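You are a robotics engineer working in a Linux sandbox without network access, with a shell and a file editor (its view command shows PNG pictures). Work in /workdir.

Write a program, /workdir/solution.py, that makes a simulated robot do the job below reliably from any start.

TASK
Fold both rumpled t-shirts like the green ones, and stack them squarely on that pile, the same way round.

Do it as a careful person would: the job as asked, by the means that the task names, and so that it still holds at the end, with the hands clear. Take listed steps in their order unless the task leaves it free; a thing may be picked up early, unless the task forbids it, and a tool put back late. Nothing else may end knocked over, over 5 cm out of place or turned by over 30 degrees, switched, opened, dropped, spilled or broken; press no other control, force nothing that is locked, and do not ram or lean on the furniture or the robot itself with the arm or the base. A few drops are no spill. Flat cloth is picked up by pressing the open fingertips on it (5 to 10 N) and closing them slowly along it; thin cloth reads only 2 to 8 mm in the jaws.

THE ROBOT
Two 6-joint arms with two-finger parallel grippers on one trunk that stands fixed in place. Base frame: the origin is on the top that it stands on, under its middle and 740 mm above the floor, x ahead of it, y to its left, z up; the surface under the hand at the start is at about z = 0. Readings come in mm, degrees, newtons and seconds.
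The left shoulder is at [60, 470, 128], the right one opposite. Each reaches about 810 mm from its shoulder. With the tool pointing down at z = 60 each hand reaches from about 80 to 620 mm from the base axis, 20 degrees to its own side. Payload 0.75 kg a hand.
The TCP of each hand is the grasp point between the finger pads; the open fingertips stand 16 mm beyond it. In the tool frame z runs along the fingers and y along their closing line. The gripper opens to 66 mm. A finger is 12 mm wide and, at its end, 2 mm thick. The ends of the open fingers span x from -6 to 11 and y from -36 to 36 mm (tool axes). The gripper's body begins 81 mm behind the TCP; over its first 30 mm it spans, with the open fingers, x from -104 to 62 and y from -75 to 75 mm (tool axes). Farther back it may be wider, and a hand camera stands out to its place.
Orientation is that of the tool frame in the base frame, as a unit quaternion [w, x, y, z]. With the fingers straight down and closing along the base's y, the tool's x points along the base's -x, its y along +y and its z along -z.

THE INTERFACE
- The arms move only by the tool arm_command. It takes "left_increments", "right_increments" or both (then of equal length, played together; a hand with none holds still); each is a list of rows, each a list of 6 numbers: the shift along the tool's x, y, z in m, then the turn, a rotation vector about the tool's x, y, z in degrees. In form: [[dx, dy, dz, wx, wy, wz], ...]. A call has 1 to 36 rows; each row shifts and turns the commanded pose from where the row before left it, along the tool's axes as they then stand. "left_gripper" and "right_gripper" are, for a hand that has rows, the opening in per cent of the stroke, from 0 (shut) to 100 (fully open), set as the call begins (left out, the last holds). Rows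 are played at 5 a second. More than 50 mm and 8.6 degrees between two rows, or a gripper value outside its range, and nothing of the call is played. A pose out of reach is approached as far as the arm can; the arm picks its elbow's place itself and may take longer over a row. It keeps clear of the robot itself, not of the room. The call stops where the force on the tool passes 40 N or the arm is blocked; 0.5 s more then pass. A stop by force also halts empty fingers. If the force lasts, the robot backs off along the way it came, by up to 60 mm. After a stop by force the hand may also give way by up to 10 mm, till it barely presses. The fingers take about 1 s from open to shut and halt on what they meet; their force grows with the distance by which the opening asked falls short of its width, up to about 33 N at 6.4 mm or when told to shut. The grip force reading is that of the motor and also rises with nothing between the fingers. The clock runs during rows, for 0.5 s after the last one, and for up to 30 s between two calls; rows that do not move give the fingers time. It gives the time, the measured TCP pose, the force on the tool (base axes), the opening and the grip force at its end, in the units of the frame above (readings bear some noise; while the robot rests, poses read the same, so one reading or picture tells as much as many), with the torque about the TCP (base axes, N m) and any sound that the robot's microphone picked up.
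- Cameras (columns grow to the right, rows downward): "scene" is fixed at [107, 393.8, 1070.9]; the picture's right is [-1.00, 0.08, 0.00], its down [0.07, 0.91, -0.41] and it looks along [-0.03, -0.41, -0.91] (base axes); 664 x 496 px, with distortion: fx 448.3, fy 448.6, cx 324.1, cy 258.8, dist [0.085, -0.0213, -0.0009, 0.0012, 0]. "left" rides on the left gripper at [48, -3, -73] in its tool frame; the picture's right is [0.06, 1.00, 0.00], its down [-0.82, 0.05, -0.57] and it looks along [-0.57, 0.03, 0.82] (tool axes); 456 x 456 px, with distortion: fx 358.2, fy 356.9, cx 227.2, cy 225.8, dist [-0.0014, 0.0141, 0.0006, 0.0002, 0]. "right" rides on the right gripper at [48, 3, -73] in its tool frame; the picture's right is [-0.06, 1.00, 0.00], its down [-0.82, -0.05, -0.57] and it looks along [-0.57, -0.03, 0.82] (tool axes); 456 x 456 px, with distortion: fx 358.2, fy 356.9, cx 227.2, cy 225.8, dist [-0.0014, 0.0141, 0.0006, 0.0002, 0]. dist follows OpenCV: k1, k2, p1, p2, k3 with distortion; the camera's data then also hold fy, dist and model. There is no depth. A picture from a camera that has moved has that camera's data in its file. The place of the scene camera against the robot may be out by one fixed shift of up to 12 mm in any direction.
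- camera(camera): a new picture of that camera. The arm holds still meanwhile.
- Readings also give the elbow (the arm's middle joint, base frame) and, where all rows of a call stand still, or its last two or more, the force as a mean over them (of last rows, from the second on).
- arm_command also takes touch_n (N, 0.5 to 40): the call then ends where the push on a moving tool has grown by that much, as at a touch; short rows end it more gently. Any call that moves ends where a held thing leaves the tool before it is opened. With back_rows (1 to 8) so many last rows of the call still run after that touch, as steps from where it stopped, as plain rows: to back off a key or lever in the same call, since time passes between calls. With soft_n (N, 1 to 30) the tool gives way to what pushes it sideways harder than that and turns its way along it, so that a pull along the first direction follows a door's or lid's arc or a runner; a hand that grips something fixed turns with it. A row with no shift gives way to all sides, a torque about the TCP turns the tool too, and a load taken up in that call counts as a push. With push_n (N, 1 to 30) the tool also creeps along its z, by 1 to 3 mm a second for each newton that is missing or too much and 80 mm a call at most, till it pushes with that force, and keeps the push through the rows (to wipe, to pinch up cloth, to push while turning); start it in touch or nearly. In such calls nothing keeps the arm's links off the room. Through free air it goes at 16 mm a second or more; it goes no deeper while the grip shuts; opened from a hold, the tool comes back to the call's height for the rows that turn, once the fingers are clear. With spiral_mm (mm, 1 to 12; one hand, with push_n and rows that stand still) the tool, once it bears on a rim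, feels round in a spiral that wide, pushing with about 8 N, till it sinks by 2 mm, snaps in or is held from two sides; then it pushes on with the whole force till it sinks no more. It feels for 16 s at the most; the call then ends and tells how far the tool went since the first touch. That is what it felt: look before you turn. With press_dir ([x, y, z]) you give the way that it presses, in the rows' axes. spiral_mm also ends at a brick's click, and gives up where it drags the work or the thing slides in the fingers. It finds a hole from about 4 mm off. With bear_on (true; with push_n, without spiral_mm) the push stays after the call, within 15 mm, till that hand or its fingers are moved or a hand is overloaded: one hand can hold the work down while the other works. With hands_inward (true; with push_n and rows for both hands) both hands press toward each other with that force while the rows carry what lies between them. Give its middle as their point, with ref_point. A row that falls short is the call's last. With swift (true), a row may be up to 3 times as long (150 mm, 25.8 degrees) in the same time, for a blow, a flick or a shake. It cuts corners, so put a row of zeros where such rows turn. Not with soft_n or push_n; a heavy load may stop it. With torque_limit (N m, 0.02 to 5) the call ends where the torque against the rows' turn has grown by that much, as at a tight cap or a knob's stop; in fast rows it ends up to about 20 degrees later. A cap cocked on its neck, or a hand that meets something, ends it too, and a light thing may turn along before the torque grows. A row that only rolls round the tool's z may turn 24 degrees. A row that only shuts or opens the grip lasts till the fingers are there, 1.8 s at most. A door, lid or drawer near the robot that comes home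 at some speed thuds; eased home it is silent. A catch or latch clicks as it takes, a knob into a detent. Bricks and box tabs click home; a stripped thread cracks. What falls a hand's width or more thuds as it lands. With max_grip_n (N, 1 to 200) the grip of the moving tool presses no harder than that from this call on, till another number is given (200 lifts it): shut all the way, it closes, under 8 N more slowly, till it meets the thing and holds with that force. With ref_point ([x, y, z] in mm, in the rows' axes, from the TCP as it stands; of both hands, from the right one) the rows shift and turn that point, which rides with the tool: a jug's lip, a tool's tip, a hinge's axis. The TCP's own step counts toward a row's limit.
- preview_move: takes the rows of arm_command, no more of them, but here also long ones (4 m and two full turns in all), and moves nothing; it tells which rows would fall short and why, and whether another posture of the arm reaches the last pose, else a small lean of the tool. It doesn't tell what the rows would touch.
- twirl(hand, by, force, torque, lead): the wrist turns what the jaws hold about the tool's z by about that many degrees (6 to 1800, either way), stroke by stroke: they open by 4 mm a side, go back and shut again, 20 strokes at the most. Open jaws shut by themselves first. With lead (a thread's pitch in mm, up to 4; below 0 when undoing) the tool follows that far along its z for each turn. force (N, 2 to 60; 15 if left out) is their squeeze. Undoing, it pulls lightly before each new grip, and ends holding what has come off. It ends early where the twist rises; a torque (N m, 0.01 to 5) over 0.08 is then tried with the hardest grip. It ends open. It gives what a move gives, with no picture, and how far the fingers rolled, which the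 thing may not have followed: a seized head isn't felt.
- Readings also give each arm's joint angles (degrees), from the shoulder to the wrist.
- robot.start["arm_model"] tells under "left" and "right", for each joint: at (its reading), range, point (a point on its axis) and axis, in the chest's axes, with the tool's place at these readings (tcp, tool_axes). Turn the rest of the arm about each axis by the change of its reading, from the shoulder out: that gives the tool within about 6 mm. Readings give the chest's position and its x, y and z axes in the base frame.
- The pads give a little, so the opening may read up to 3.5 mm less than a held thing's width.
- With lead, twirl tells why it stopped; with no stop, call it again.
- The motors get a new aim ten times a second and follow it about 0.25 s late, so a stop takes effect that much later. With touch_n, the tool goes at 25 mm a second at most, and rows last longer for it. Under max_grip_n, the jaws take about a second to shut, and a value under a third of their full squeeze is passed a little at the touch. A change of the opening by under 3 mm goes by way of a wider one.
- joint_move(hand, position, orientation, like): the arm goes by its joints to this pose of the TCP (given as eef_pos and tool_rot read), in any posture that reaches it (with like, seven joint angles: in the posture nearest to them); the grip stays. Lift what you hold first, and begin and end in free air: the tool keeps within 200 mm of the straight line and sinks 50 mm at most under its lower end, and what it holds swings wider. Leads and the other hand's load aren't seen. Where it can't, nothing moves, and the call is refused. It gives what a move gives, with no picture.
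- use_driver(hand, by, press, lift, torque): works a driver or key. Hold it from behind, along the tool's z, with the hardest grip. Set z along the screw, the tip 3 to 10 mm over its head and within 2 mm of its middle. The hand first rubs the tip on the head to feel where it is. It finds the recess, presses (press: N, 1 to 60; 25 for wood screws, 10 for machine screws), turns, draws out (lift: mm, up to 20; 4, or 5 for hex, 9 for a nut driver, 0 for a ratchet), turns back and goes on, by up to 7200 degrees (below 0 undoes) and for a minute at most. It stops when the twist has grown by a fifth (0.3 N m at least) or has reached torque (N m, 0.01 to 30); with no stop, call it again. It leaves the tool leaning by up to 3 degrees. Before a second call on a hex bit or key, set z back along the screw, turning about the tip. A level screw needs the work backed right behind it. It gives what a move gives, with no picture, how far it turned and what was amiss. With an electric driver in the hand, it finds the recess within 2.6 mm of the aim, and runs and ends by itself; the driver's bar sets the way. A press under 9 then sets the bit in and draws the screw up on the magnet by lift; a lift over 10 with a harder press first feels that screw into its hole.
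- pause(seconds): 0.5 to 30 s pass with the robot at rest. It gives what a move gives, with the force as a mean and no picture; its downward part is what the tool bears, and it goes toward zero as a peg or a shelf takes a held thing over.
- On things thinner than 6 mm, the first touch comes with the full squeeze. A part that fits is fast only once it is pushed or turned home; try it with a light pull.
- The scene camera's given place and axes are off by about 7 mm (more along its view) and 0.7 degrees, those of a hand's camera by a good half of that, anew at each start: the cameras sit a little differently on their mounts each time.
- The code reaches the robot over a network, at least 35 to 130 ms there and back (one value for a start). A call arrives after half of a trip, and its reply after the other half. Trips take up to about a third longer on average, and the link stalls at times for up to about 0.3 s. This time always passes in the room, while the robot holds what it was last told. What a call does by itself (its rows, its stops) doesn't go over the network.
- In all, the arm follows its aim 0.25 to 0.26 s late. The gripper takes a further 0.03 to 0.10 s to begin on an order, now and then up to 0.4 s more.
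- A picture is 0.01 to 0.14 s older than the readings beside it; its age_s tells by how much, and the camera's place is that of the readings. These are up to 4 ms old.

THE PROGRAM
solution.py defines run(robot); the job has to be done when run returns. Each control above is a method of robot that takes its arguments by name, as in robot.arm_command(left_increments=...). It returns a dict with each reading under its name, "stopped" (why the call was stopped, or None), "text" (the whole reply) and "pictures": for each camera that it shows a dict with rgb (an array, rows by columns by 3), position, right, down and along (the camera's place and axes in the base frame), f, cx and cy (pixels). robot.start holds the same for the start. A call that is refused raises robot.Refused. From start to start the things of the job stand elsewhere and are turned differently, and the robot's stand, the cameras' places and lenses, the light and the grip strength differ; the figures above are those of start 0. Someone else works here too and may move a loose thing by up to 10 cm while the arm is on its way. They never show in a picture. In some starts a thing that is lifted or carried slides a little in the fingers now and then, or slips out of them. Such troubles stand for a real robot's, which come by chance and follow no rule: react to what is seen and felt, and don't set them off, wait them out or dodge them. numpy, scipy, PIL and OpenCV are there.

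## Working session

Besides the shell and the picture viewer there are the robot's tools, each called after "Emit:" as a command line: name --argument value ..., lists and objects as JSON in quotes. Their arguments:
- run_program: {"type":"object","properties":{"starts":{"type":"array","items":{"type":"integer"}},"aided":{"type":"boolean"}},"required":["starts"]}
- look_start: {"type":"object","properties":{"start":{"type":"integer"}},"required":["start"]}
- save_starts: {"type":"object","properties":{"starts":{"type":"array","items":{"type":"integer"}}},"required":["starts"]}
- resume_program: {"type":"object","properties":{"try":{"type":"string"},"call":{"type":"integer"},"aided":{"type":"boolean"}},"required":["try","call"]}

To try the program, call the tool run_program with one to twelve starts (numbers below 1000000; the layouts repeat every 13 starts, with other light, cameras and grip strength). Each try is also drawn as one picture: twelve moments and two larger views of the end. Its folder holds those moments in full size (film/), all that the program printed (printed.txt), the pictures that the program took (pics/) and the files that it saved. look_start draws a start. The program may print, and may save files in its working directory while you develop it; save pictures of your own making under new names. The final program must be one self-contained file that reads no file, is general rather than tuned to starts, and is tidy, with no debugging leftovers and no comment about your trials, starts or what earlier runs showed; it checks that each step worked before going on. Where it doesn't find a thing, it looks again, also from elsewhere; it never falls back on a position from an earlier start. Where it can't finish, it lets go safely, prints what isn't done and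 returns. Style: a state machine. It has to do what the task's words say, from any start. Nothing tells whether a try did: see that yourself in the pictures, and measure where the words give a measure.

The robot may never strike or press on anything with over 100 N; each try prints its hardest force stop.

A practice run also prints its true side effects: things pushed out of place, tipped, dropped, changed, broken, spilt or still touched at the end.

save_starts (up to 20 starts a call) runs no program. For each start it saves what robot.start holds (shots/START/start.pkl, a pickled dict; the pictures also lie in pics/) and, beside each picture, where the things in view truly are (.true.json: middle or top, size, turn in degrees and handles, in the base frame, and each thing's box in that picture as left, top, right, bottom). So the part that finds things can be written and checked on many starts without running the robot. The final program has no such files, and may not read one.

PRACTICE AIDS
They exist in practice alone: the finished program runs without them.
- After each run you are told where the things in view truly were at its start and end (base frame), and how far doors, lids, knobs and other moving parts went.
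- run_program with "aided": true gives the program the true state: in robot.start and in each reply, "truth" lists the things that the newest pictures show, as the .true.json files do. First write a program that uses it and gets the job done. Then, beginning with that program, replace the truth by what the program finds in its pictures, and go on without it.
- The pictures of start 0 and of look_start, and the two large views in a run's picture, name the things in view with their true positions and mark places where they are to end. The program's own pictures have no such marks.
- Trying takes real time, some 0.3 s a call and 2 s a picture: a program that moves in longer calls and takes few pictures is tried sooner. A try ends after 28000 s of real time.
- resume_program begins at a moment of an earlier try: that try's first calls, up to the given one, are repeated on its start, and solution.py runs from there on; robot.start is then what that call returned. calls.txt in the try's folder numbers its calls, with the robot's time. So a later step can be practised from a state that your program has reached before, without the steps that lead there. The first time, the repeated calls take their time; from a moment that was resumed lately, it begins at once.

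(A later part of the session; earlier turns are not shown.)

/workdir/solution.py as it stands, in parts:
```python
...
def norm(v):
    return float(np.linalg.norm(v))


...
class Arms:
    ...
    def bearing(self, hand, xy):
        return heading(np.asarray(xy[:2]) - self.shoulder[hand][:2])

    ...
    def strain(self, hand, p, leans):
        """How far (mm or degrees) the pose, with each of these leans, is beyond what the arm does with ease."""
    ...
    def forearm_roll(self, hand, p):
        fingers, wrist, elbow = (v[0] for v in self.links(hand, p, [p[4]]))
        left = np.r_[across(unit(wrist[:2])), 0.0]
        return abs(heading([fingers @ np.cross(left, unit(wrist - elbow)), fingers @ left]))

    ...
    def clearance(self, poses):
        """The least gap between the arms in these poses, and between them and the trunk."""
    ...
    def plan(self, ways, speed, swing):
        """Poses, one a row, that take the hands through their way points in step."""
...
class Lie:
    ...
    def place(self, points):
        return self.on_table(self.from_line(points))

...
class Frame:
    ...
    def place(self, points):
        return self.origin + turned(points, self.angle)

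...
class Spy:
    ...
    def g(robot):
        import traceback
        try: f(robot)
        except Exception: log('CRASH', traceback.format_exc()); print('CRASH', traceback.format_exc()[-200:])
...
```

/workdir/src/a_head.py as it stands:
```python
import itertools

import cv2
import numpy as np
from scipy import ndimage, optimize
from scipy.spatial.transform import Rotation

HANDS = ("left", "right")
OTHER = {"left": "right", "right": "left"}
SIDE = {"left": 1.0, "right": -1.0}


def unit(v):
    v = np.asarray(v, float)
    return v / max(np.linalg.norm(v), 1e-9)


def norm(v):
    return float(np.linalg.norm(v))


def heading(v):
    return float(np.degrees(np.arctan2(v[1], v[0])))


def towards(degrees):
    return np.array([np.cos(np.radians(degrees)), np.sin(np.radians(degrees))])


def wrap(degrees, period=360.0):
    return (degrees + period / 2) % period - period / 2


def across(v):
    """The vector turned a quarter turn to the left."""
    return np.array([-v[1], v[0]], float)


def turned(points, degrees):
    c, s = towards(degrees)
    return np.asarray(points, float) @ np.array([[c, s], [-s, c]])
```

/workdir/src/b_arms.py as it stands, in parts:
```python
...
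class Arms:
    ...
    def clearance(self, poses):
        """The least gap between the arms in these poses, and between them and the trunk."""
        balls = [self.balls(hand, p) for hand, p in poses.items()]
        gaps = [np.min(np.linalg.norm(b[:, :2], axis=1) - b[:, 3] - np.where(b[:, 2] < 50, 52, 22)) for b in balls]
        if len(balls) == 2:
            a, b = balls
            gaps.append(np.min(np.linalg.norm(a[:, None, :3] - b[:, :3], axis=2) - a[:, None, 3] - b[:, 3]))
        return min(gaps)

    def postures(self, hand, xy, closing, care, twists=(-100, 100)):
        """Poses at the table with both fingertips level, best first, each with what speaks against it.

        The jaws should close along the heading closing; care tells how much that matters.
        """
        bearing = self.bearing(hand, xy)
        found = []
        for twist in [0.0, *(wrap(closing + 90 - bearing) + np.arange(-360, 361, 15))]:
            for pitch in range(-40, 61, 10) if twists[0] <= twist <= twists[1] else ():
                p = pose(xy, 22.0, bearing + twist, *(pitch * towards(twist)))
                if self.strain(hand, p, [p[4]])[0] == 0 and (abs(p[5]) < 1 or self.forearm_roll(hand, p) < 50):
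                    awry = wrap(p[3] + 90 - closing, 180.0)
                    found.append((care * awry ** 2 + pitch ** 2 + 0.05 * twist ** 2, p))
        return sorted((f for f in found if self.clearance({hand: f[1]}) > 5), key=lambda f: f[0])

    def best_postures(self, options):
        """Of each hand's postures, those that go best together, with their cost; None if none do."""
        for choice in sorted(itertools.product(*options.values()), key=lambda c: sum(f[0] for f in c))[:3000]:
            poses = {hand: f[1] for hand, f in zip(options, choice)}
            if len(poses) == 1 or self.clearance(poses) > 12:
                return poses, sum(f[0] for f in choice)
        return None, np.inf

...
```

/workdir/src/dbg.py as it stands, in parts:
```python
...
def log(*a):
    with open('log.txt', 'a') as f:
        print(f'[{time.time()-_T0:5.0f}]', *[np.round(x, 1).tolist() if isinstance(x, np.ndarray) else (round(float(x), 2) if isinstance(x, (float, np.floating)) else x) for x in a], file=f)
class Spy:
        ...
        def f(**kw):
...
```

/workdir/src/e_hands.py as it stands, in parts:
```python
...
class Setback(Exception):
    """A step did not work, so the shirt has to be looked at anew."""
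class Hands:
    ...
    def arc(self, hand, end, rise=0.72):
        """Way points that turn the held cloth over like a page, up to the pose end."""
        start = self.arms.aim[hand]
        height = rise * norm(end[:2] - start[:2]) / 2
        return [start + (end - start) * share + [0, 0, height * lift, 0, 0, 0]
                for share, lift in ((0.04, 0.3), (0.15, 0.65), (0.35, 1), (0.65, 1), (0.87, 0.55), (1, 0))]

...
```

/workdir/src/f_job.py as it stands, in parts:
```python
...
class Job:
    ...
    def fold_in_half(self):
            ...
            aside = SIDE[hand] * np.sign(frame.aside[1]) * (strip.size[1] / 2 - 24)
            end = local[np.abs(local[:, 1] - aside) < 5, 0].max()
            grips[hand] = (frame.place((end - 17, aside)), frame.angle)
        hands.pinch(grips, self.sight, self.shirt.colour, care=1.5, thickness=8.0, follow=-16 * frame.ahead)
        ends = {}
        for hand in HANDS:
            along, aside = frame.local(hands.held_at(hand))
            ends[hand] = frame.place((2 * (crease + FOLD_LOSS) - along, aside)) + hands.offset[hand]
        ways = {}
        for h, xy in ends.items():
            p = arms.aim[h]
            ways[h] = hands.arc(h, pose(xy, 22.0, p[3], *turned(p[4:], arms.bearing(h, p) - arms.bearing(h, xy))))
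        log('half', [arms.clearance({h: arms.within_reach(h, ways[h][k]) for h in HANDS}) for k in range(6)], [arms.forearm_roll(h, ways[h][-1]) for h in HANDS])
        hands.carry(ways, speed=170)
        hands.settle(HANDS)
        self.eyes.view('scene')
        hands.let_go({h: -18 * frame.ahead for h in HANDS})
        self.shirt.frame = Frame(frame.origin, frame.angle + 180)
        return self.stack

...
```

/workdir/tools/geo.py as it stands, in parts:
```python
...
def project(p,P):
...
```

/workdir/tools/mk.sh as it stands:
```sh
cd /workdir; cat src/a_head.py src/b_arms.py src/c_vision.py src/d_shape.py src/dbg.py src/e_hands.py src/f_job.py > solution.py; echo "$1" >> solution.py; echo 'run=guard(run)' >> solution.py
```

```bash
cd /workdir && cat > tools/mock.py <<'EOF'
import sys,os,pickle,runpy,json,glob,time,numpy as np,cv2
sys.path.insert(0,'/workdir/tools')
from geo import project
from scipy.spatial.transform import Rotation as R
class Robot:
    class Refused(Exception): pass
    def __init__(s,st):
        s.start=pickle.load(open(f'/workdir/shots/{st}/start.pkl','rb'))
        s.start['truth']=json.load(open(f'/workdir/shots/{st}/pics/000_scene.true.json'))['things']
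        s.s=dict(s.start);s.rel={};s.scene=s.start['pictures']['scene']
        for h in('left','right'):
            p,M=s.pose(h);c=s.start['pictures'][h]
            s.rel[h]={k:M.T@(c[k]-(p if k=='position' else 0)) for k in('position','right','down','along')}
    def load(s,f): s.scene=pickle.load(open(f,'rb'))['pictures']['scene']
    def draw(s,poly,colour=(75,120,150)):
        s.scene=dict(s.scene);im=s.scene['rgb'].copy()
        def px(q): q=np.array(q,float);return project(s.scene,np.c_[q,np.full(len(q),4)]).round().astype(np.int32)
        u,v=px([[100,-250]])[0];g=im[v,u].astype(float)
        cv2.fillPoly(im,[px([[70,190],[530,190],[530,-340],[70,-340]])],g.tolist());cv2.fillPoly(im,[px(poly)],(g*colour/160).tolist());s.scene['rgb']=im
    def ground(s,p): return 41 if 240<p[0]<460 and 195<p[1]<390 else 3
    def pose(s,h):
        q=s.s[h+'_tool_rot'];return np.array(s.s[h+'_eef_pos']),R.from_quat([*q[1:],q[0]]).as_matrix()
    def arm_command(s,**k):
        json.dumps(k);s.s=dict(s.s);m=3 if k.get('swift') else 1
        ls={len(k[a]) for a in k if 'incr' in a};assert len(ls)==1 and 1<=max(ls)<=36
        s.s['stopped']=None
        for h in('left','right'):
            if h+'_increments' not in k: continue
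            p,M=s.pose(h)
            for i,r in enumerate(k[h+'_increments']):
                assert np.linalg.norm(r[:3])<=.05*m and np.linalg.norm(r[3:])<=8.6*m
                p=p+M@r[:3]*1000;M=M@R.from_rotvec(r[3:],degrees=True).as_matrix()
                if 'touch_n' in k and i>=2: s.s['stopped']='the force on the tool changed by as much as was asked';break
            if 'push_n' in k:
                t=p+M@[2,0,16];p=p+M[:,2]*(s.ground(t)-t[2])/M[2,2]
            q=R.from_matrix(M).as_quat();s.s[h+'_eef_pos']=p.round(1).tolist();s.s[h+'_tool_rot']=[q[3],*q[:3]]
            if h+'_gripper' in k: s.s[h+'_opening']=max(3,k[h+'_gripper']*.66)
        s.s['clock']+=max(ls)*.2+.6
        return {**s.s,'pictures':{},'text':''}
    def pause(s,seconds):
        s.s['clock']+=seconds;return s.s
    def camera(s,camera):
        c=dict(s.scene)
        if camera!='scene':
            c=dict(s.start['pictures'][camera]);p,M=s.pose(camera)
            for k,v in s.rel[camera].items(): c[k]=M@v+(p if k=='position' else 0)
            v,u=np.mgrid[:c['rgb'].shape[0],:c['rgb'].shape[1]]
            d=((u-c['cx'])/c['f'])[...,None]*c['right']+((v-c['cy'])/c['f'])[...,None]*c['down']+c['along']
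            P=c['position']+d*((s.ground(p)-c['position'][2])/np.minimum(d[...,2],-.01))[...,None]
            uv=project(s.scene,P).astype(np.float32);c['rgb']=cv2.remap(s.scene['rgb'],uv[...,0],uv[...,1],cv2.INTER_LINEAR)
        return {'pictures':{camera:c},'truth':s.start['truth'],'text':'','stopped':None}
def setup(st,as_start=None):
    d=f'/tmp/mock_start{as_start or st}';os.system(f'rm -rf {d}');os.makedirs(d);os.chdir(d)
    G={};exec(compile(open('/workdir/solution.py').read(),'/workdir/solution.py','exec'),G);r=Robot(st);J=G['Job'](G['Spy'](r))
    A=J.arms;plan=A.plan
    def checked(ways,speed,swing):
        rows=plan(ways,speed,swing);n=len(next(iter(rows.values())))
        c=min(A.clearance({h:rows[h][i] if h in rows else A.sent[h] for h in G['HANDS']}) for i in range(n))
        st=max(A.strain(h,p,[p[4]])[0] for h in rows for p in rows[h]);tw=max(abs(p[3]-A.bearing(h,p)) for h in rows for p in rows[h])
        ro=max(A.forearm_roll(h,p)*(abs(p[5])>2) for h in rows for p in rows[h])
        if c<8 or st>0 or tw>165 or ro>65: print('   WARN clear %.0f strain %.0f twist %.0f roll %.0f'%(c,st,tw,ro),{h:np.round(rows[h][-1]).tolist() for h in rows})
        return rows
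    A.plan=checked
    def go(name):
        t=time.time();c=r.s['clock']
        try: nx=getattr(J,name)();nx=nx and nx.__name__
        except G['Setback'] as e: nx='SETBACK '+str(e)
        print(name,'->',nx,'sim %.0f cpu %.1f'%(r.s['clock']-c,time.time()-t))
    return G,r,J,go
EOF
cat > /tmp/m1.py <<'EOF'
import sys;sys.path.insert(0,'/workdir/tools')
from mock import *
V=int(sys.argv[1]);G,r,J,go=setup(7,V)
fs=sorted(glob.glob('/workdir/runs/007_start7/rec/*scene.pkl'));r.load(fs[0])
for s in 'survey measure_pile next_shirt'.split(): go(s)
if V==12:
    for s in 'make_room assess unfurl'.split(): go(s)
    r.load(fs[4]);go('assess');go('open_out');r.load(fs[6]);go('assess');go('open_out')
for F in (G['Frame']((95,-58),2),G['Frame']((480,-58),178)):
    r.draw(F.place(G['PATTERN']));go('assess')
    if V==12: go('turn_over');go('assess')
    go('fold_sleeves');go('fold_sides')
    r.draw(F.place([[0,90],[365,90],[385,50],[385,-50],[365,-90],[0,-90]]));go('fold_in_half')
    r.draw(J.shirt.frame.place([[0,90],[195,90],[195,-90],[0,-90]]));go('stack')
go('finish')
EOF
for v in 12 14 16 18; do python3 /tmp/m1.py $v; echo; done; grep -v '   #' /tmp/mock_start12/log.txt | cut -c1-220 | head -50
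```

```text
survey -> measure_pile sim 1 cpu 0.4
measure_pile -> next_shirt sim 10 cpu 0.5
next_shirt -> make_room sim 0 cpu 0.0
make_room -> make_room sim 10 cpu 0.6
assess -> unfurl sim 1 cpu 0.1
   WARN clear -25 strain 0 twist 28 roll 5 {'right': [161.0, 119.0, 32.0, 108.0, 9.0, 5.0]}
   WARN clear -20 strain 0 twist 28 roll 5 {'right': [167.0, 123.0, 11.0, 108.0, 9.0, 5.0]}
   WARN clear -11 strain 0 twist 28 roll 5 {'right': [167.0, 123.0, 11.0, 108.0, 9.0, 5.0]}
   WARN clear -11 strain 0 twist 28 roll 5 {'right': [167.0, 123.0, 11.0, 108.0, 9.0, 5.0]}
   WARN clear -12 strain 0 twist 16 roll 0 {'left': [145.0, 220.0, 185.0, -55.0, -7.0, 0.0]}
unfurl -> assess sim 46 cpu 1.9
   WARN clear 208 strain 0 twist 46 roll 0 {'left': [380.0, 470.0, 200.0, 0.0, 0.0, 0.0], 'right': [380.0, -470.0, 200.0, 0.0, 0.0, 0.0]}
assess -> open_out sim 3 cpu 0.4
open_out -> assess sim 20 cpu 2.0
assess -> open_out sim 2 cpu 0.4
open_out -> assess sim 18 cpu 1.6
assess -> fold_sleeves sim 2 cpu 0.3
turn_over -> assess sim 17 cpu 1.1
assess -> fold_sleeves sim 2 cpu 0.3
fold_sleeves -> fold_sides sim 21 cpu 1.1
fold_sides -> fold_in_half sim 18 cpu 1.1
fold_in_half -> stack sim 14 cpu 0.8
stack -> check_stack sim 22 cpu 0.9
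assess -> fold_sleeves sim 2 cpu 0.4
turn_over -> assess sim 17 cpu 1.3
assess -> finish sim 2 cpu 0.4
fold_sleeves -> fold_sides sim 21 cpu 1.2
fold_sides -> fold_in_half sim 18 cpu 1.3
fold_in_half -> stack sim 14 cpu 1.5
stack -> check_stack sim 25 cpu 0.8
finish -> None sim 2 cpu 0.1

survey -> measure_pile sim 1 cpu 0.3
measure_pile -> next_shirt sim 10 cpu 0.4
next_shirt -> make_room sim 0 cpu 0.0
assess -> fold_sleeves sim 1 cpu 0.3
fold_sleeves -> fold_sides sim 21 cpu 1.1
fold_sides -> fold_in_half sim 18 cpu 1.1
fold_in_half -> stack sim 14 cpu 1.1
stack -> check_stack sim 22 cpu 0.8
assess -> fold_sleeves sim 2 cpu 0.3
fold_sleeves -> fold_sides sim 21 cpu 0.9
fold_sides -> fold_in_half sim 18 cpu 1.0
   WARN clear 1 strain 0 twist 42 roll 29 {'left': [139.0, 16.0, 22.0, -92.0, 29.0, -7.0], 'right': [135.0, -114.0, 22.0, 73.0, 10.0, -1.0]}
   WARN clear 4 strain 0 twist 12 roll 24 {'left': [119.0, 16.0, 87.0, -92.0, 29.0, -7.0], 'right': [115.0, -113.0, 87.0, 73.0, 10.0, -1.0]}
fold_in_half -> stack sim 14 cpu 1.2
   WARN clear 4 strain 0 twist 9 roll 14 {'left': [380.0, 470.0, 200.0, 0.0, 0.0, 0.0], 'right': [380.0, -470.0, 200.0, 0.0, 0.0, 0.0]}
stack -> check_stack sim 25 cpu 1.1
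finish -> None sim 2 cpu 0.1

survey -> measure_pile sim 1 cpu 0.4
measure_pile -> next_shirt sim 10 cpu 0.5
next_shirt -> make_room sim 0 cpu 0.0
assess -> fold_sleeves sim 1 cpu 0.5
fold_sleeves -> fold_sides sim 21 cpu 1.4
fold_sides -> fold_in_half sim 18 cpu 1.4
   WARN clear 1 strain 0 twist 37 roll 29 {'left': [142.0, 7.0, 22.0, -88.0, 30.0, -5.0], 'right': [142.0, -123.0, 22.0, 77.0, 10.0, 0.0]}
   WARN clear 4 strain 0 twist 8 roll 17 {'left': [122.0, 7.0, 87.0, -88.0, 30.0, -5.0], 'right': [122.0, -124.0, 87.0, 77.0, 10.0, 0.0]}
fold_in_half -> stack sim 13 cpu 1.3
   WARN clear 4 strain 0 twist 6 roll 10 {'left': [380.0, 470.0, 200.0, 0.0, 0.0, 0.0], 'right': [380.0, -470.0, 200.0, 0.0, 0.0, 0.0]}
stack -> check_stack sim 21 cpu 0.9
assess -> fold_sleeves sim 2 cpu 0.4
fold_sleeves -> fold_sides sim 21 cpu 1.2
fold_sides -> fold_in_half sim 18 cpu 1.4
fold_in_half -> stack sim 14 cpu 1.7
stack -> check_stack sim 25 cpu 1.2
finish -> None sim 2 cpu 0.1

survey -> measure_pile sim 1 cpu 0.4
measure_pile -> next_shirt sim 10 cpu 0.5
next_shirt -> make_room sim 0 cpu 0.0
assess -> fold_sleeves sim 1 cpu 0.5
fold_sleeves -> fold_sides sim 21 cpu 1.4
fold_sides -> fold_in_half sim 18 cpu 1.5
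fold_in_half -> stack sim 14 cpu 1.5
stack -> check_stack sim 22 cpu 1.0
assess -> fold_sleeves sim 2 cpu 0.4
fold_sleeves -> fold_sides sim 21 cpu 1.0
fold_sides -> fold_in_half sim 18 cpu 1.0
   WARN clear 1 strain 0 twist 42 roll 29 {'left': [139.0, 16.0, 22.0, -92.0, 29.0, -7.0], 'right': [135.0, -114.0, 22.0, 73.0, 10.0, -1.0]}
   WARN clear 4 strain 0 twist 12 roll 24 {'left': [119.0, 16.0, 87.0, -92.0, 29.0, -7.0], 'right': [115.0, -113.0, 87.0, 73.0, 10.0, -1.0]}
fold_in_half -> stack sim 14 cpu 1.1
   WARN clear 4 strain 0 twist 9 roll 14 {'left': [380.0, 470.0, 200.0, 0.0, 0.0, 0.0], 'right': [380.0, -470.0, 200.0, 0.0, 0.0, 0.0]}
stack -> check_stack sim 24 cpu 0.9
finish -> None sim 2 cpu 0.1

[    0]       text: 
[    0]       text: 
[    1]       text: 
[    1]       text: 
[    1]       text: 
[    1] pile [369.9, 271.3] -178.6 [195.9, 191.0] top 41.0 off [0.9, -0.2] chest [-19.3, -13.8]
[    1]       text: 
[    1] look 28680.0 0.0
[    1] pinch {'right': [334.0, -383.0, 22.0, 18.0, 0.0, 0.0]} 402.08
[    1]       text: 
[    1] match right [333.7, -382.7] guess [0.0, 0.0] got [-12.0, -10.0] 0.99
[    1]       text: 
[    1]       text: 
[    1] contact right miss [-0.0, 0.0] z 3.0 rematch [2.0, 2.0]
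[    2]       text: 
[    2] pinched right miss [-0.0, 0.0] 3.0 3
[    2]       text: 
[    2]       text: 
[    2]       text: 
[    2] look 29688.0 0.0
[    2] pinch {'left': [161.0, 116.0, 22.0, -57.0, 0.0, 0.0]} 95.81
[    2]       text: 
[    2] match left [161.1, 116.5] guess [-4.4, -3.7] got [1.6, 0.3] 1.0
[    2]       text: 
[    2]       text: 
[    2] contact left miss [0.0, 0.0] z 3.0 rematch [2.0, 0.0]
[    2]       text: 
[    2] pinched left miss [0.0, 0.0] 3.0 3
[    2]       text: 
[    2]       text: 
[    3] pinch {'right': [161.0, 119.0, 22.0, 108.0, 9.0, 5.0]} 89.63
[    3]       text: 
[    3] match right [161.1, 118.5] guess [-3.2, -3.2] got [2.8, 0.8] 0.99
[    3]       text: 
[    3]       text: 
[    3] contact right miss [0.5, -1.6] z 3.0 rematch [0.0, 0.0]
[    3]       text: 
[    3] pinched right miss [0.5, -1.6] 3.0 3
[    3] span 154.03
[    3]       text: 
[    3]       text: 
[    3]       text: 
[    3] pinch {'left': [65.0, 306.0, 22.0, -78.0, -20.0, -4.0]} 162.19
[    3]       text: 
[    3] match left [64.7, 306.4] guess [3.7, 2.0] got [1.7, 0.0] 0.99
[    3]       text: 
[    3]       text: 
[    3] contact left miss [0.6, -3.3] z 3.05 rematch [0.0, 0.0]
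[    3]       text: 
[    3] pinched left miss [0.6, -3.3] 3.05 3
```

```bash
cd /workdir && python3 - <<'EOF'
s=open('src/b_arms.py').read()
s=s.replace('''        for choice in sorted(itertools.product(*options.values()), key=lambda c: sum(f[0] for f in c))[:3000]:
            poses = {hand: f[1] for hand, f in zip(options, choice)}
            if len(poses) == 1 or self.clearance(poses) > 12:''','''        for choice in sorted(itertools.product(*options.values()), key=lambda c: sum(f[0] for f in c))[:3000]:
            poses = {hand: f[1] for hand, f in zip(options, choice)}
            if self.clearance({**self.sent, **poses}) > 12:''').replace("self.clearance({hand: f[1]}) > 5","self.clearance({hand: f[1]}) > 12")
s=s.replace("gaps.append(np.min(np.linalg.norm(a[:, None, :3] - b[:, :3], axis=2) - a[:, None, 3] - b[:, 3]))","gaps.append(np.min(np.linalg.norm(a[:, None, :3] - b[:, :3], axis=2) - a[:, None, 3] - b[:, 3]) - 12)")
open('src/b_arms.py','w').write(s)
s=open('src/f_job.py').read()
a=s.index("        ways = {}\n        for h, xy in ends.items():");b=s.index("        log('half'")
s=s[:a]+'''        twists = {h: arms.aim[h][3] - arms.bearing(h, ends[h]) + np.array([-30, 30]) for h in HANDS}
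        poses, _ = arms.best_postures({h: arms.postures(h, ends[h], frame.angle, 1.5, twists[h]) for h in HANDS})
        if not poses:
            raise Setback("the hands have no room to fold the shirt in half")
        ways = {h: hands.arc(h, poses[h]) for h in HANDS}
'''+s[b:]
open('src/f_job.py','w').write(s)
EOF
sh tools/mk.sh 'LIMIT=1;MAXCLOCK=300'; for v in 14 16; do python3 /tmp/m1.py $v | grep -i 'warn\|setb\|Error'; grep 'pinch \|half\|packet\|strip' /tmp/mock_start$v/log.txt | cut -c1-200; done
```

```text
   WARN clear 0 strain 0 twist 11 roll 27 {'left': [111.0, 11.0, 32.0, -88.0, 20.0, -1.0], 'right': [114.0, -125.0, 32.0, 92.0, 29.0, 6.0]}
   WARN clear 2 strain 0 twist 45 roll 35 {'left': [139.0, 19.0, 22.0, -92.0, 29.0, -6.0], 'right': [136.0, -110.0, 22.0, 73.0, 20.0, -2.0]}
[    1] pinch {'left': [384.0, 160.0, 22.0, 2.0, 0.0, 0.0], 'right': [398.0, -256.0, 22.0, 2.0, 0.0, -0.0]} 242.24
[    2] pinch {'left': [136.0, 78.0, 22.0, 2.0, 0.0, 0.0], 'right': [144.0, -186.0, 22.0, 2.0, 0.0, -0.0]} 66.73
[    3] strip [286.5, -51.1] 2.08 [383.6, 180.8] 3.35 0.99
[    3] pinch {'left': [111.0, 11.0, 22.0, -88.0, 20.0, -1.0], 'right': [114.0, -125.0, 22.0, 92.0, 29.0, 6.0]} 16.94
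[    4] half [np.float64(8.362028963955325), np.float64(8.619773834759172), np.float64(10.889532995595175), np.float64(18.442259458645992), np.float64(26.860774990220833), np.float64(32.84165339690472
[    4] packet [382.4, -49.5] 2.09 [195.8, 182.3] 2.52 1.0
[    4] pinch {'left': [463.0, -44.0, 22.0, -88.0, 24.0, -18.0]} 308.84
[    5] pinch {'left': [192.0, 163.0, 22.0, -2.0, 0.0, 0.0], 'right': [183.0, -255.0, 22.0, -2.0, 0.0, -0.0]} 168.54
[    6] pinch {'left': [445.0, 80.0, 22.0, -2.0, 0.0, 0.0], 'right': [433.0, -189.0, 22.0, -2.0, 0.0, -0.0]} 94.49
[    7] strip [288.4, -52.8] 177.91 [384.8, 182.0] 3.67 0.99
[    7] pinch {'left': [470.0, 11.0, 22.0, -92.0, 14.0, -14.0], 'right': [461.0, -128.0, 22.0, 88.0, 20.0, 22.0]} 20.32
[    8] half [np.float64(8.353745020570855), np.float64(5.544296619895334), np.float64(2.6641904086436057), np.float64(3.5911080711188106), np.float64(7.984690348655391), np.float64(12.00073305532662)
[    8] packet [191.0, -50.7] 177.68 [196.1, 183.5] 2.63 1.0
[    8] pinch {'left': [113.0, -45.0, 22.0, -92.0, 0.0, -0.0]} 23.81
   WARN clear 7 strain 0 twist 48 roll 37 {'left': [144.0, 8.0, 22.0, -88.0, 30.0, -4.0], 'right': [144.0, -118.0, 22.0, 92.0, 29.0, 8.0]}
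   WARN clear 8 strain 0 twist 45 roll 35 {'left': [439.0, 7.0, 22.0, -92.0, 22.0, -20.0], 'right': [432.0, -121.0, 22.0, 88.0, 21.0, 21.0]}
[    2] pinch {'left': [384.0, 160.0, 22.0, 2.0, 0.0, 0.0], 'right': [398.0, -256.0, 22.0, 2.0, 0.0, -0.0]} 242.24
[    3] pinch {'left': [136.0, 78.0, 22.0, 2.0, 0.0, 0.0], 'right': [144.0, -186.0, 22.0, 2.0, 0.0, -0.0]} 66.73
[    4] strip [286.5, -51.1] 2.08 [383.6, 180.8] 3.35 0.99
[    4] pinch {'left': [453.0, 24.0, 22.0, -88.0, 15.0, -13.0], 'right': [460.0, -112.0, 22.0, 92.0, 19.0, 23.0]} 17.49
[    4] half [np.float64(7.2262256966942715), np.float64(7.816988614569169), np.float64(10.278483564036833), np.float64(17.612878169715458), np.float64(25.677970594353894), np.float64(31.2990971819924
[    5] packet [188.9, -56.0] -178.41 [196.3, 181.9] 2.39 1.0
[    5] pinch {'left': [271.0, -51.0, 22.0, -88.0, 0.0, -0.0]} 168.29
[    6] pinch {'left': [192.0, 163.0, 22.0, -2.0, 0.0, 0.0], 'right': [183.0, -254.0, 22.0, -2.0, 0.0, -0.0]} 168.88
[    7] pinch {'left': [445.0, 78.0, 22.0, -2.0, 0.0, 0.0], 'right': [434.0, -190.0, 22.0, -2.0, 0.0, -0.0]} 93.94
[    8] strip [288.4, -52.8] 177.91 [384.8, 182.0] 3.67 0.99
[    8] pinch {'left': [123.0, 23.0, 22.0, -92.0, 20.0, -4.0], 'right': [118.0, -115.0, 22.0, 88.0, 30.0, 4.0]} 18.63
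[    9] half [np.float64(7.873489522798678), np.float64(8.310719557179084), np.float64(10.826477424710617), np.float64(18.472298814165867), np.float64(26.723456214640038), np.float64(32.52019660463342
[    9] packet [384.8, -58.2] -2.55 [196.8, 181.9] 2.35 1.0
[    9] pinch {'left': [307.0, -52.0, 22.0, -93.0, 9.0, -5.0]} 204.33
```

Emit:
run_program --starts '[12,13,14,15,16,17,18,19,20,21,22,23]' --aided true

```text
start 12: the program ran to its end; ended at 244 s after 150 calls; force stops 1, the hardest at 40 N; side effects: none; picture: runs/008_start12/film.png
truly, at the start (base frame, mm): yellow t-shirt middle [340.0, -459.0, 22.0], its own corners (two of the hem, then the upper outer ends) [[366.0, -432.0, 6.0], [387.0, -437.0, 2.0], [306.0, -414.0, 3.0], [422.0, -487.0, 1.0]], the middle of its top edge [303.0, -487.0, 4.0], 25% lying open; blue t-shirt middle [26.0, 257.0, 22.0], its own corners (two of the hem, then the upper outer ends) [[108.0, 283.0, 2.0], [12.0, 340.0, 1.0], [-42.0, 313.0, 1.0], [139.0, 216.0, 1.0]], the middle of its top edge [-35.0, 245.0, 2.0], 26% lying open; folded green t-shirt middle [350.0, 294.0, 30.0], turned 91.0 degrees; folded green t-shirt middle [344.0, 289.0, 10.0], turned 89.0 degrees; red plug middle [292.0, -698.0, 7.0], turned 0.0 degrees
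truly, at the end (base frame, mm): yellow t-shirt middle [340.0, -459.0, 22.0], its own corners (two of the hem, then the upper outer ends) [[366.0, -432.0, 6.0], [387.0, -437.0, 2.0], [306.0, -414.0, 3.0], [422.0, -487.0, 1.0]], the middle of its top edge [303.0, -487.0, 4.0], 25% lying open; blue t-shirt middle [231.0, -33.0, 6.0], its own corners (two of the hem, then the upper outer ends) [[51.0, -156.0, 18.0], [73.0, 67.0, 32.0], [330.0, 29.0, 19.0], [368.0, -145.0, 5.0]], the middle of its top edge [403.0, -14.0, 2.0], 74% lying open; folded green t-shirt middle [350.0, 294.0, 30.0], turned 91.0 degrees; folded green t-shirt middle [344.0, 289.0, 10.0], turned 89.0 degrees; grey plug middle [433.0, -705.0, 6.0], turned 0.0 degrees; red plug middle [292.0, -698.0, 7.0], turned 0.0 degrees

start 13: the program ran to its end; ended at 365 s after 210 calls; force stops 0; side effects: none; picture: runs/008_start13/film.png
truly, at the start (base frame, mm): yellow t-shirt middle [265.0, -373.0, 22.0], its own corners (two of the hem, then the upper outer ends) [[300.0, -359.0, 6.0], [317.0, -372.0, 2.0], [253.0, -318.0, 3.0], [328.0, -432.0, 1.0]], the middle of its top edge [220.0, -383.0, 4.0], 25% lying open; blue t-shirt middle [33.0, 242.0, 22.0], its own corners (two of the hem, then the upper outer ends) [[116.0, 265.0, 2.0], [22.0, 325.0, 1.0], [-33.0, 300.0, 1.0], [145.0, 197.0, 1.0]], the middle of its top edge [-28.0, 232.0, 2.0], 25% lying open; folded green t-shirt middle [350.0, 294.0, 30.0], turned 91.0 degrees; folded green t-shirt middle [344.0, 288.0, 10.0], turned 89.0 degrees; grey plug middle [433.0, -706.0, 6.0], turned 0.0 degrees; red plug middle [292.0, -699.0, 7.0], turned 0.0 degrees; blue plug middle [386.0, -731.0, 7.0], turned 0.0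 degrees; black plug middle [339.0, -741.0, 6.0], turned 0.0 degrees
truly, at the end (base frame, mm): yellow t-shirt middle [335.0, -473.0, 20.0], its own corners (two of the hem, then the upper outer ends) [[361.0, -454.0, 6.0], [376.0, -466.0, 2.0], [329.0, -401.0, 2.0], [389.0, -524.0, 1.0]], the middle of its top edge [279.0, -472.0, 4.0], 25% lying open; blue t-shirt middle [217.0, -56.0, 13.0], its own corners (two of the hem, then the upper outer ends) [[161.0, 114.0, 6.0], [175.0, 137.0, 13.0], [338.0, -108.0, 8.0], [208.0, -53.0, 2.0]], the middle of its top edge [161.0, -242.0, 9.0], 42% lying open; folded green t-shirt middle [350.0, 294.0, 30.0], turned 91.0 degrees; folded green t-shirt middle [344.0, 288.0, 10.0], turned 89.0 degrees; grey plug middle [433.0, -706.0, 6.0], turned 0.0 degrees; red plug middle [292.0, -699.0, 7.0], turned 0.0 degrees; blue plug middle [386.0, -731.0, 7.0], turned 0.0 degrees; black plug middle [339.0, -741.0, 6.0], turned 0.0 degrees

start 14: the program ran to its end; ended at 207 s after 124 calls; force stops 0; side effects: none; picture: runs/008_start14/film.png
truly, at the start (base frame, mm): yellow t-shirt middle [287.0, -356.0, 22.0], its own corners (two of the hem, then the upper outer ends) [[317.0, -332.0, 6.0], [337.0, -341.0, 2.0], [261.0, -305.0, 3.0], [363.0, -396.0, 1.0]], the middle of its top edge [246.0, -377.0, 4.0], 25% lying open; blue t-shirt middle [74.0, 215.0, 22.0], its own corners (two of the hem, then the upper outer ends) [[157.0, 189.0, 2.0], [110.0, 291.0, 1.0], [51.0, 300.0, 1.0], [143.0, 116.0, 1.0]], the middle of its top edge [18.0, 240.0, 2.0], 26% lying open; folded green t-shirt middle [350.0, 294.0, 30.0], turned 91.0 degrees; folded green t-shirt middle [344.0, 288.0, 10.0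], turned 89.0 degrees; red plug middle [292.0, -699.0, 7.0], turned 0.0 degrees; grey plug middle [433.0, -706.0, 6.0], turned 0.0 degrees; blue plug middle [386.0, -731.0, 7.0], turned 0.0 degrees; black plug middle [339.0, -741.0, 6.0], turned 0.0 degrees
truly, at the end (base frame, mm): yellow t-shirt middle [351.0, -458.0, 20.0], its own corners (two of the hem, then the upper outer ends) [[372.0, -434.0, 9.0], [390.0, -439.0, 2.0], [273.0, -349.0, 1.0], [429.0, -483.0, 1.0]], the middle of its top edge [299.0, -478.0, 5.0], 27% lying open; blue t-shirt middle [211.0, -77.0, 4.0], its own corners (two of the hem, then the upper outer ends) [[71.0, 27.0, 10.0], [105.0, -226.0, 13.0], [344.0, -255.0, 9.0], [294.0, 122.0, 1.0]], the middle of its top edge [378.0, -44.0, 2.0], 84% lying open; folded green t-shirt middle [350.0, 294.0, 30.0], turned 91.0 degrees; folded green t-shirt middle [344.0, 288.0, 10.0], turned 89.0 degrees; grey plug middle [433.0, -706.0, 6.0], turned 0.0 degrees; red plug middle [292.0, -699.0, 7.0], turned 0.0 degrees; blue plug middle [386.0, -731.0, 7.0], turned 0.0 degrees; black plug middle [339.0, -741.0, 6.0], turned 0.0 degrees

start 15: the program ran to its end; ended at 207 s after 123 calls; force stops 0; side effects: none; picture: runs/008_start15/film.png
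truly, at the start (base frame, mm): yellow t-shirt middle [377.0, -374.0, 22.0], its own corners (two of the hem, then the upper outer ends) [[408.0, -353.0, 6.0], [428.0, -363.0, 2.0], [355.0, -322.0, 3.0], [451.0, -420.0, 1.0]], the middle of its top edge [335.0, -393.0, 4.0], 25% lying open; blue t-shirt middle [82.0, 243.0, 22.0], its own corners (two of the hem, then the upper outer ends) [[167.0, 226.0, 2.0], [110.0, 322.0, 1.0], [49.0, 324.0, 1.0], [163.0, 153.0, 1.0]], the middle of its top edge [24.0, 261.0, 2.0], 25% lying open; folded green t-shirt middle [350.0, 294.0, 30.0], turned 91.0 degrees; folded green t-shirt middle [344.0, 288.0, 10.0], turned 89.0 degrees; red plug middle [292.0, -699.0, 7.0], turned 0.0 degrees; grey plug middle [433.0, -706.0, 6.0], turned 0.0 degrees
truly, at the end (base frame, mm): yellow t-shirt middle [369.0, -459.0, 20.0], its own corners (two of the hem, then the upper outer ends) [[398.0, -437.0, 8.0], [417.0, -447.0, 2.0], [340.0, -357.0, 1.0], [446.0, -495.0, 1.0]], the middle of its top edge [319.0, -473.0, 4.0], 26% lying open; blue t-shirt middle [270.0, -64.0, 4.0], its own corners (two of the hem, then the upper outer ends) [[106.0, 75.0, 16.0], [78.0, -202.0, 27.0], [391.0, -175.0, 13.0], [371.0, 80.0, 15.0]], the middle of its top edge [444.0, -66.0, 2.0], 87% lying open; folded green t-shirt middle [350.0, 294.0, 30.0], turned 91.0 degrees; folded green t-shirt middle [344.0, 288.0, 10.0], turned 89.0 degrees; grey plug middle [433.0, -706.0, 6.0], turned 0.0 degrees

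start 16: the program ran to its end; ended at 204 s after 113 calls; force stops 0; side effects: none; picture: runs/008_start16/film.png
truly, at the start (base frame, mm): yellow t-shirt middle [385.0, -447.0, 22.0], its own corners (two of the hem, then the upper outer ends) [[417.0, -427.0, 6.0], [436.0, -437.0, 2.0], [364.0, -395.0, 3.0], [458.0, -494.0, 1.0]], the middle of its top edge [342.0, -465.0, 4.0], 25% lying open; blue t-shirt middle [88.0, 241.0, 22.0], its own corners (two of the hem, then the upper outer ends) [[175.0, 244.0, 2.0], [97.0, 325.0, 1.0], [38.0, 314.0, 1.0], [186.0, 171.0, 1.0]], the middle of its top edge [27.0, 246.0, 2.0], 25% lying open; folded green t-shirt middle [350.0, 294.0, 30.0], turned 91.0 degrees; folded green t-shirt middle [344.0, 288.0, 10.0], turned 89.0 degrees
truly, at the end (base frame, mm): yellow t-shirt middle [385.0, -447.0, 22.0], its own corners (two of the hem, then the upper outer ends) [[417.0, -427.0, 6.0], [436.0, -437.0, 2.0], [364.0, -395.0, 3.0], [458.0, -494.0, 1.0]], the middle of its top edge [342.0, -465.0, 4.0], 25% lying open; blue t-shirt middle [238.0, -62.0, 4.0], its own corners (two of the hem, then the upper outer ends) [[86.0, 81.0, 12.0], [107.0, -156.0, 17.0], [310.0, -287.0, 5.0], [344.0, 77.0, 16.0]], the middle of its top edge [406.0, -79.0, 2.0], 85% lying open; folded green t-shirt middle [350.0, 294.0, 30.0], turned 91.0 degrees; grey plug middle [433.0, -706.0, 6.0], turned 0.0 degrees; folded green t-shirt middle [344.0, 288.0, 10.0], turned 89.0 degrees; red plug middle [292.0, -699.0, 7.0], turned 0.0 degrees; blue plug middle [386.0, -731.0, 7.0], turned 0.0 degrees; black plug middle [339.0, -741.0, 6.0], turned 0.0 degrees

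start 17: the program ran to its end; ended at 203 s after 124 calls; force stops 0; side effects: tee blue is still touched; picture: runs/008_start17/film.png
truly, at the start (base frame, mm): yellow t-shirt middle [330.0, -370.0, 22.0], its own corners (two of the hem, then the upper outer ends) [[353.0, -340.0, 6.0], [375.0, -343.0, 2.0], [292.0, -329.0, 3.0], [415.0, -389.0, 1.0]], the middle of its top edge [296.0, -402.0, 4.0], 25% lying open; blue t-shirt middle [41.0, 238.0, 22.0], its own corners (two of the hem, then the upper outer ends) [[127.0, 253.0, 2.0], [38.0, 322.0, 1.0], [-19.0, 302.0, 1.0], [149.0, 183.0, 1.0]], the middle of its top edge [-20.0, 234.0, 2.0], 25% lying open; folded green t-shirt middle [350.0, 294.0, 30.0], turned 91.0 degrees; folded green t-shirt middle [344.0, 288.0, 10.0], turned 89.0 degrees
truly, at the end (base frame, mm): yellow t-shirt middle [357.0, -465.0, 20.0], its own corners (two of the hem, then the upper outer ends) [[375.0, -436.0, 9.0], [392.0, -435.0, 2.0], [307.0, -412.0, 4.0], [439.0, -459.0, 1.0]], the middle of its top edge [311.0, -496.0, 5.0], 23% lying open; blue t-shirt middle [366.0, -314.0, 33.0], its own corners (two of the hem, then the upper outer ends) [[374.0, -454.0, 170.0], [306.0, -409.0, 22.0], [371.0, -182.0, 1.0], [485.0, -298.0, 25.0]], the middle of its top edge [411.0, -184.0, 15.0], 45% lying open; folded green t-shirt middle [350.0, 294.0, 30.0], turned 91.0 degrees; folded green t-shirt middle [344.0, 288.0, 10.0], turned 89.0 degrees; grey plug middle [433.0, -706.0, 6.0], turned 0.0 degrees

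start 18: the program ran to its end; ended at 194 s after 125 calls; force stops 0; side effects: none; picture: runs/008_start18/film.png
truly, at the start (base frame, mm): yellow t-shirt middle [312.0, -364.0, 22.0], its own corners (two of the hem, then the upper outer ends) [[346.0, -347.0, 6.0], [364.0, -359.0, 2.0], [296.0, -310.0, 3.0], [380.0, -418.0, 1.0]], the middle of its top edge [268.0, -378.0, 4.0], 25% lying open; blue t-shirt middle [85.0, 235.0, 22.0], its own corners (two of the hem, then the upper outer ends) [[172.0, 228.0, 2.0], [104.0, 318.0, 1.0], [44.0, 313.0, 1.0], [175.0, 154.0, 1.0]], the middle of its top edge [25.0, 248.0, 2.0], 25% lying open; folded green t-shirt middle [350.0, 294.0, 30.0], turned 91.0 degrees; folded green t-shirt middle [344.0, 288.0, 10.0], turned 89.0 degrees
truly, at the end (base frame, mm): yellow t-shirt middle [355.0, -452.0, 20.0], its own corners (two of the hem, then the upper outer ends) [[383.0, -434.0, 7.0], [397.0, -446.0, 2.0], [350.0, -379.0, 3.0], [414.0, -498.0, 1.0]], the middle of its top edge [299.0, -450.0, 4.0], 25% lying open; blue t-shirt middle [245.0, -57.0, 4.0], its own corners (two of the hem, then the upper outer ends) [[427.0, 98.0, 2.0], [456.0, -181.0, 4.0], [216.0, -213.0, 26.0], [159.0, 103.0, 1.0]], the middle of its top edge [72.0, -79.0, 2.0], 94% lying open; folded green t-shirt middle [350.0, 294.0, 30.0], turned 91.0 degrees; folded green t-shirt middle [344.0, 288.0, 10.0], turned 89.0 degrees

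start 19: the program ran to its end; ended at 205 s after 140 calls; force stops 0; side effects: none; picture: runs/008_start19/film.png
truly, at the start (base frame, mm): yellow t-shirt middle [303.0, -458.0, 22.0], its own corners (two of the hem, then the upper outer ends) [[337.0, -441.0, 6.0], [355.0, -454.0, 2.0], [289.0, -403.0, 3.0], [369.0, -514.0, 1.0]], the middle of its top edge [258.0, -470.0, 4.0], 25% lying open; blue t-shirt middle [86.0, 204.0, 22.0], its own corners (two of the hem, then the upper outer ends) [[170.0, 183.0, 2.0], [118.0, 282.0, 1.0], [58.0, 287.0, 1.0], [161.0, 109.0, 1.0]], the middle of its top edge [29.0, 226.0, 2.0], 26% lying open; folded green t-shirt middle [350.0, 294.0, 30.0], turned 91.0 degrees; folded green t-shirt middle [344.0, 288.0, 10.0], turned 89.0 degrees
truly, at the end (base frame, mm): yellow t-shirt middle [303.0, -458.0, 22.0], its own corners (two of the hem, then the upper outer ends) [[337.0, -441.0, 6.0], [355.0, -454.0, 2.0], [289.0, -403.0, 3.0], [369.0, -514.0, 1.0]], the middle of its top edge [258.0, -470.0, 4.0], 25% lying open; blue t-shirt middle [337.0, 313.0, 62.0], its own corners (two of the hem, then the upper outer ends) [[294.0, 257.0, 43.0], [326.0, 376.0, 43.0], [282.0, 346.0, 46.0], [243.0, 222.0, 2.0]], the middle of its top edge [298.0, 286.0, 45.0], 27% lying open; folded green t-shirt middle [350.0, 294.0, 30.0], turned 91.0 degrees; folded green t-shirt middle [344.0, 288.0, 10.0], turned 89.0 degrees

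start 20: the program ran to its end; ended at 286 s after 185 calls; force stops 0; side effects: none; picture: runs/008_start20/film.png
truly, at the start (base frame, mm): yellow t-shirt middle [319.0, -372.0, 22.0], its own corners (two of the hem, then the upper outer ends) [[351.0, -351.0, 6.0], [370.0, -361.0, 2.0], [297.0, -320.0, 3.0], [392.0, -418.0, 1.0]], the middle of its top edge [277.0, -391.0, 4.0], 25% lying open; blue t-shirt middle [73.0, 216.0, 22.0], its own corners (two of the hem, then the upper outer ends) [[157.0, 193.0, 2.0], [106.0, 293.0, 1.0], [46.0, 300.0, 1.0], [147.0, 120.0, 1.0]], the middle of its top edge [16.0, 239.0, 2.0], 26% lying open; folded green t-shirt middle [350.0, 294.0, 30.0], turned 91.0 degrees; folded green t-shirt middle [344.0, 288.0, 10.0], turned 89.0 degrees; red plug middle [292.0, -699.0, 7.0], turned 0.0 degrees
truly, at the end (base frame, mm): yellow t-shirt middle [349.0, -452.0, 20.0], its own corners (two of the hem, then the upper outer ends) [[371.0, -430.0, 10.0], [390.0, -437.0, 2.0], [303.0, -356.0, 1.0], [425.0, -472.0, 1.0]], the middle of its top edge [294.0, -471.0, 5.0], 26% lying open; blue t-shirt middle [209.0, -19.0, 5.0], its own corners (two of the hem, then the upper outer ends) [[119.0, 215.0, 12.0], [274.0, 12.0, 15.0], [141.0, -256.0, 10.0], [389.0, 98.0, 6.0]], the middle of its top edge [312.0, -129.0, 2.0], 69% lying open; folded green t-shirt middle [350.0, 294.0, 30.0], turned 91.0 degrees; folded green t-shirt middle [344.0, 288.0, 10.0], turned 89.0 degrees; grey plug middle [433.0, -706.0, 6.0], turned 0.0 degrees; red plug middle [292.0, -699.0, 7.0], turned 0.0 degrees; blue plug middle [386.0, -731.0, 7.0], turned 0.0 degrees

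start 21: the program ran to its end; ended at 310 s after 197 calls; force stops 0; side effects: none; picture: runs/008_start21/film.png
truly, at the start (base frame, mm): yellow t-shirt middle [277.0, -397.0, 22.0], its own corners (two of the hem, then the upper outer ends) [[314.0, -389.0, 6.0], [328.0, -405.0, 2.0], [274.0, -341.0, 3.0], [330.0, -466.0, 1.0]], the middle of its top edge [231.0, -400.0, 4.0], 25% lying open; blue t-shirt middle [83.0, 235.0, 22.0], its own corners (two of the hem, then the upper outer ends) [[169.0, 243.0, 2.0], [88.0, 319.0, 1.0], [29.0, 305.0, 1.0], [185.0, 170.0, 1.0]], the middle of its top edge [22.0, 237.0, 2.0], 26% lying open; folded green t-shirt middle [350.0, 294.0, 30.0], turned 91.0 degrees; folded green t-shirt middle [344.0, 288.0, 10.0], turned 89.0 degrees; black plug middle [339.0, -741.0, 6.0], turned 0.0 degrees
truly, at the end (base frame, mm): yellow t-shirt middle [338.0, -452.0, 20.0], its own corners (two of the hem, then the upper outer ends) [[371.0, -438.0, 7.0], [383.0, -452.0, 2.0], [333.0, -383.0, 3.0], [385.0, -507.0, 1.0]], the middle of its top edge [277.0, -451.0, 4.0], 26% lying open; blue t-shirt middle [262.0, -38.0, 8.0], its own corners (two of the hem, then the upper outer ends) [[155.0, 187.0, 14.0], [353.0, 0.0, 15.0], [158.0, -260.0, 14.0], [431.0, 70.0, 8.0]], the middle of its top edge [349.0, -152.0, 2.0], 60% lying open; folded green t-shirt middle [350.0, 294.0, 30.0], turned 91.0 degrees; folded green t-shirt middle [344.0, 288.0, 10.0], turned 89.0 degrees; black plug middle [339.0, -741.0, 6.0], turned 0.0 degrees

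start 22: the program ran to its end; ended at 259 s after 171 calls; force stops 0; side effects: none; picture: runs/008_start22/film.png
truly, at the start (base frame, mm): yellow t-shirt middle [324.0, -480.0, 22.0], its own corners (two of the hem, then the upper outer ends) [[358.0, -464.0, 6.0], [376.0, -477.0, 2.0], [310.0, -425.0, 3.0], [390.0, -536.0, 1.0]], the middle of its top edge [279.0, -492.0, 4.0], 25% lying open; blue t-shirt middle [92.0, 243.0, 22.0], its own corners (two of the hem, then the upper outer ends) [[178.0, 228.0, 2.0], [119.0, 323.0, 1.0], [58.0, 324.0, 1.0], [174.0, 154.0, 1.0]], the middle of its top edge [33.0, 260.0, 2.0], 26% lying open; folded green t-shirt middle [350.0, 294.0, 30.0], turned 91.0 degrees; folded green t-shirt middle [344.0, 288.0, 10.0], turned 89.0 degrees; red plug middle [292.0, -699.0, 7.0], turned 0.0 degrees; grey plug middle [433.0, -706.0, 6.0], turned 0.0 degrees; blue plug middle [386.0, -731.0, 7.0], turned 0.0 degrees; black plug middle [339.0, -741.0, 6.0], turned 0.0 degrees
truly, at the end (base frame, mm): yellow t-shirt middle [324.0, -480.0, 22.0], its own corners (two of the hem, then the upper outer ends) [[358.0, -464.0, 6.0], [376.0, -477.0, 2.0], [310.0, -425.0, 3.0], [390.0, -536.0, 1.0]], the middle of its top edge [279.0, -492.0, 4.0], 25% lying open; blue t-shirt middle [373.0, 237.0, 46.0], its own corners (two of the hem, then the upper outer ends) [[366.0, 303.0, 90.0], [358.0, 339.0, 57.0], [390.0, 148.0, 9.0], [380.0, 223.0, 51.0]], the middle of its top edge [413.0, 127.0, 2.0], 29% lying open; folded green t-shirt middle [350.0, 294.0, 30.0], turned 91.0 degrees; folded green t-shirt middle [344.0, 288.0, 10.0], turned 89.0 degrees; grey plug middle [433.0, -706.0, 6.0], turned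 0.0 degrees; red plug middle [292.0, -699.0, 7.0], turned 0.0 degrees; blue plug middle [386.0, -731.0, 7.0], turned 0.0 degrees; black plug middle [339.0, -741.0, 6.0], turned 0.0 degrees

start 23: the program ran to its end; ended at 309 s after 203 calls; force stops 0; side effects: none; picture: runs/008_start23/film.png
truly, at the start (base frame, mm): yellow t-shirt middle [341.0, -380.0, 22.0], its own corners (two of the hem, then the upper outer ends) [[376.0, -366.0, 6.0], [393.0, -380.0, 2.0], [330.0, -325.0, 3.0], [403.0, -441.0, 1.0]], the middle of its top edge [296.0, -389.0, 4.0], 25% lying open; blue t-shirt middle [36.0, 263.0, 22.0], its own corners (two of the hem, then the upper outer ends) [[119.0, 289.0, 2.0], [22.0, 347.0, 1.0], [-32.0, 320.0, 1.0], [149.0, 222.0, 1.0]], the middle of its top edge [-25.0, 252.0, 2.0], 25% lying open; folded green t-shirt middle [350.0, 294.0, 30.0], turned 91.0 degrees; folded green t-shirt middle [344.0, 288.0, 10.0], turned 89.0 degrees
truly, at the end (base frame, mm): yellow t-shirt middle [338.0, -474.0, 19.0], its own corners (two of the hem, then the upper outer ends) [[370.0, -456.0, 7.0], [387.0, -466.0, 2.0], [329.0, -406.0, 2.0], [405.0, -521.0, 1.0]], the middle of its top edge [287.0, -480.0, 4.0], 25% lying open; blue t-shirt middle [267.0, -80.0, 9.0], its own corners (two of the hem, then the upper outer ends) [[68.0, -133.0, 4.0], [111.0, -1.0, 22.0], [373.0, -91.0, 14.0], [366.0, -74.0, 28.0]], the middle of its top edge [443.0, -107.0, 2.0], 55% lying open; folded green t-shirt middle [350.0, 294.0, 30.0], turned 91.0 degrees; folded green t-shirt middle [344.0, 288.0, 10.0], turned 89.0 degrees; red plug middle [292.0, -699.0, 7.0], turned 0.0 degrees
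```

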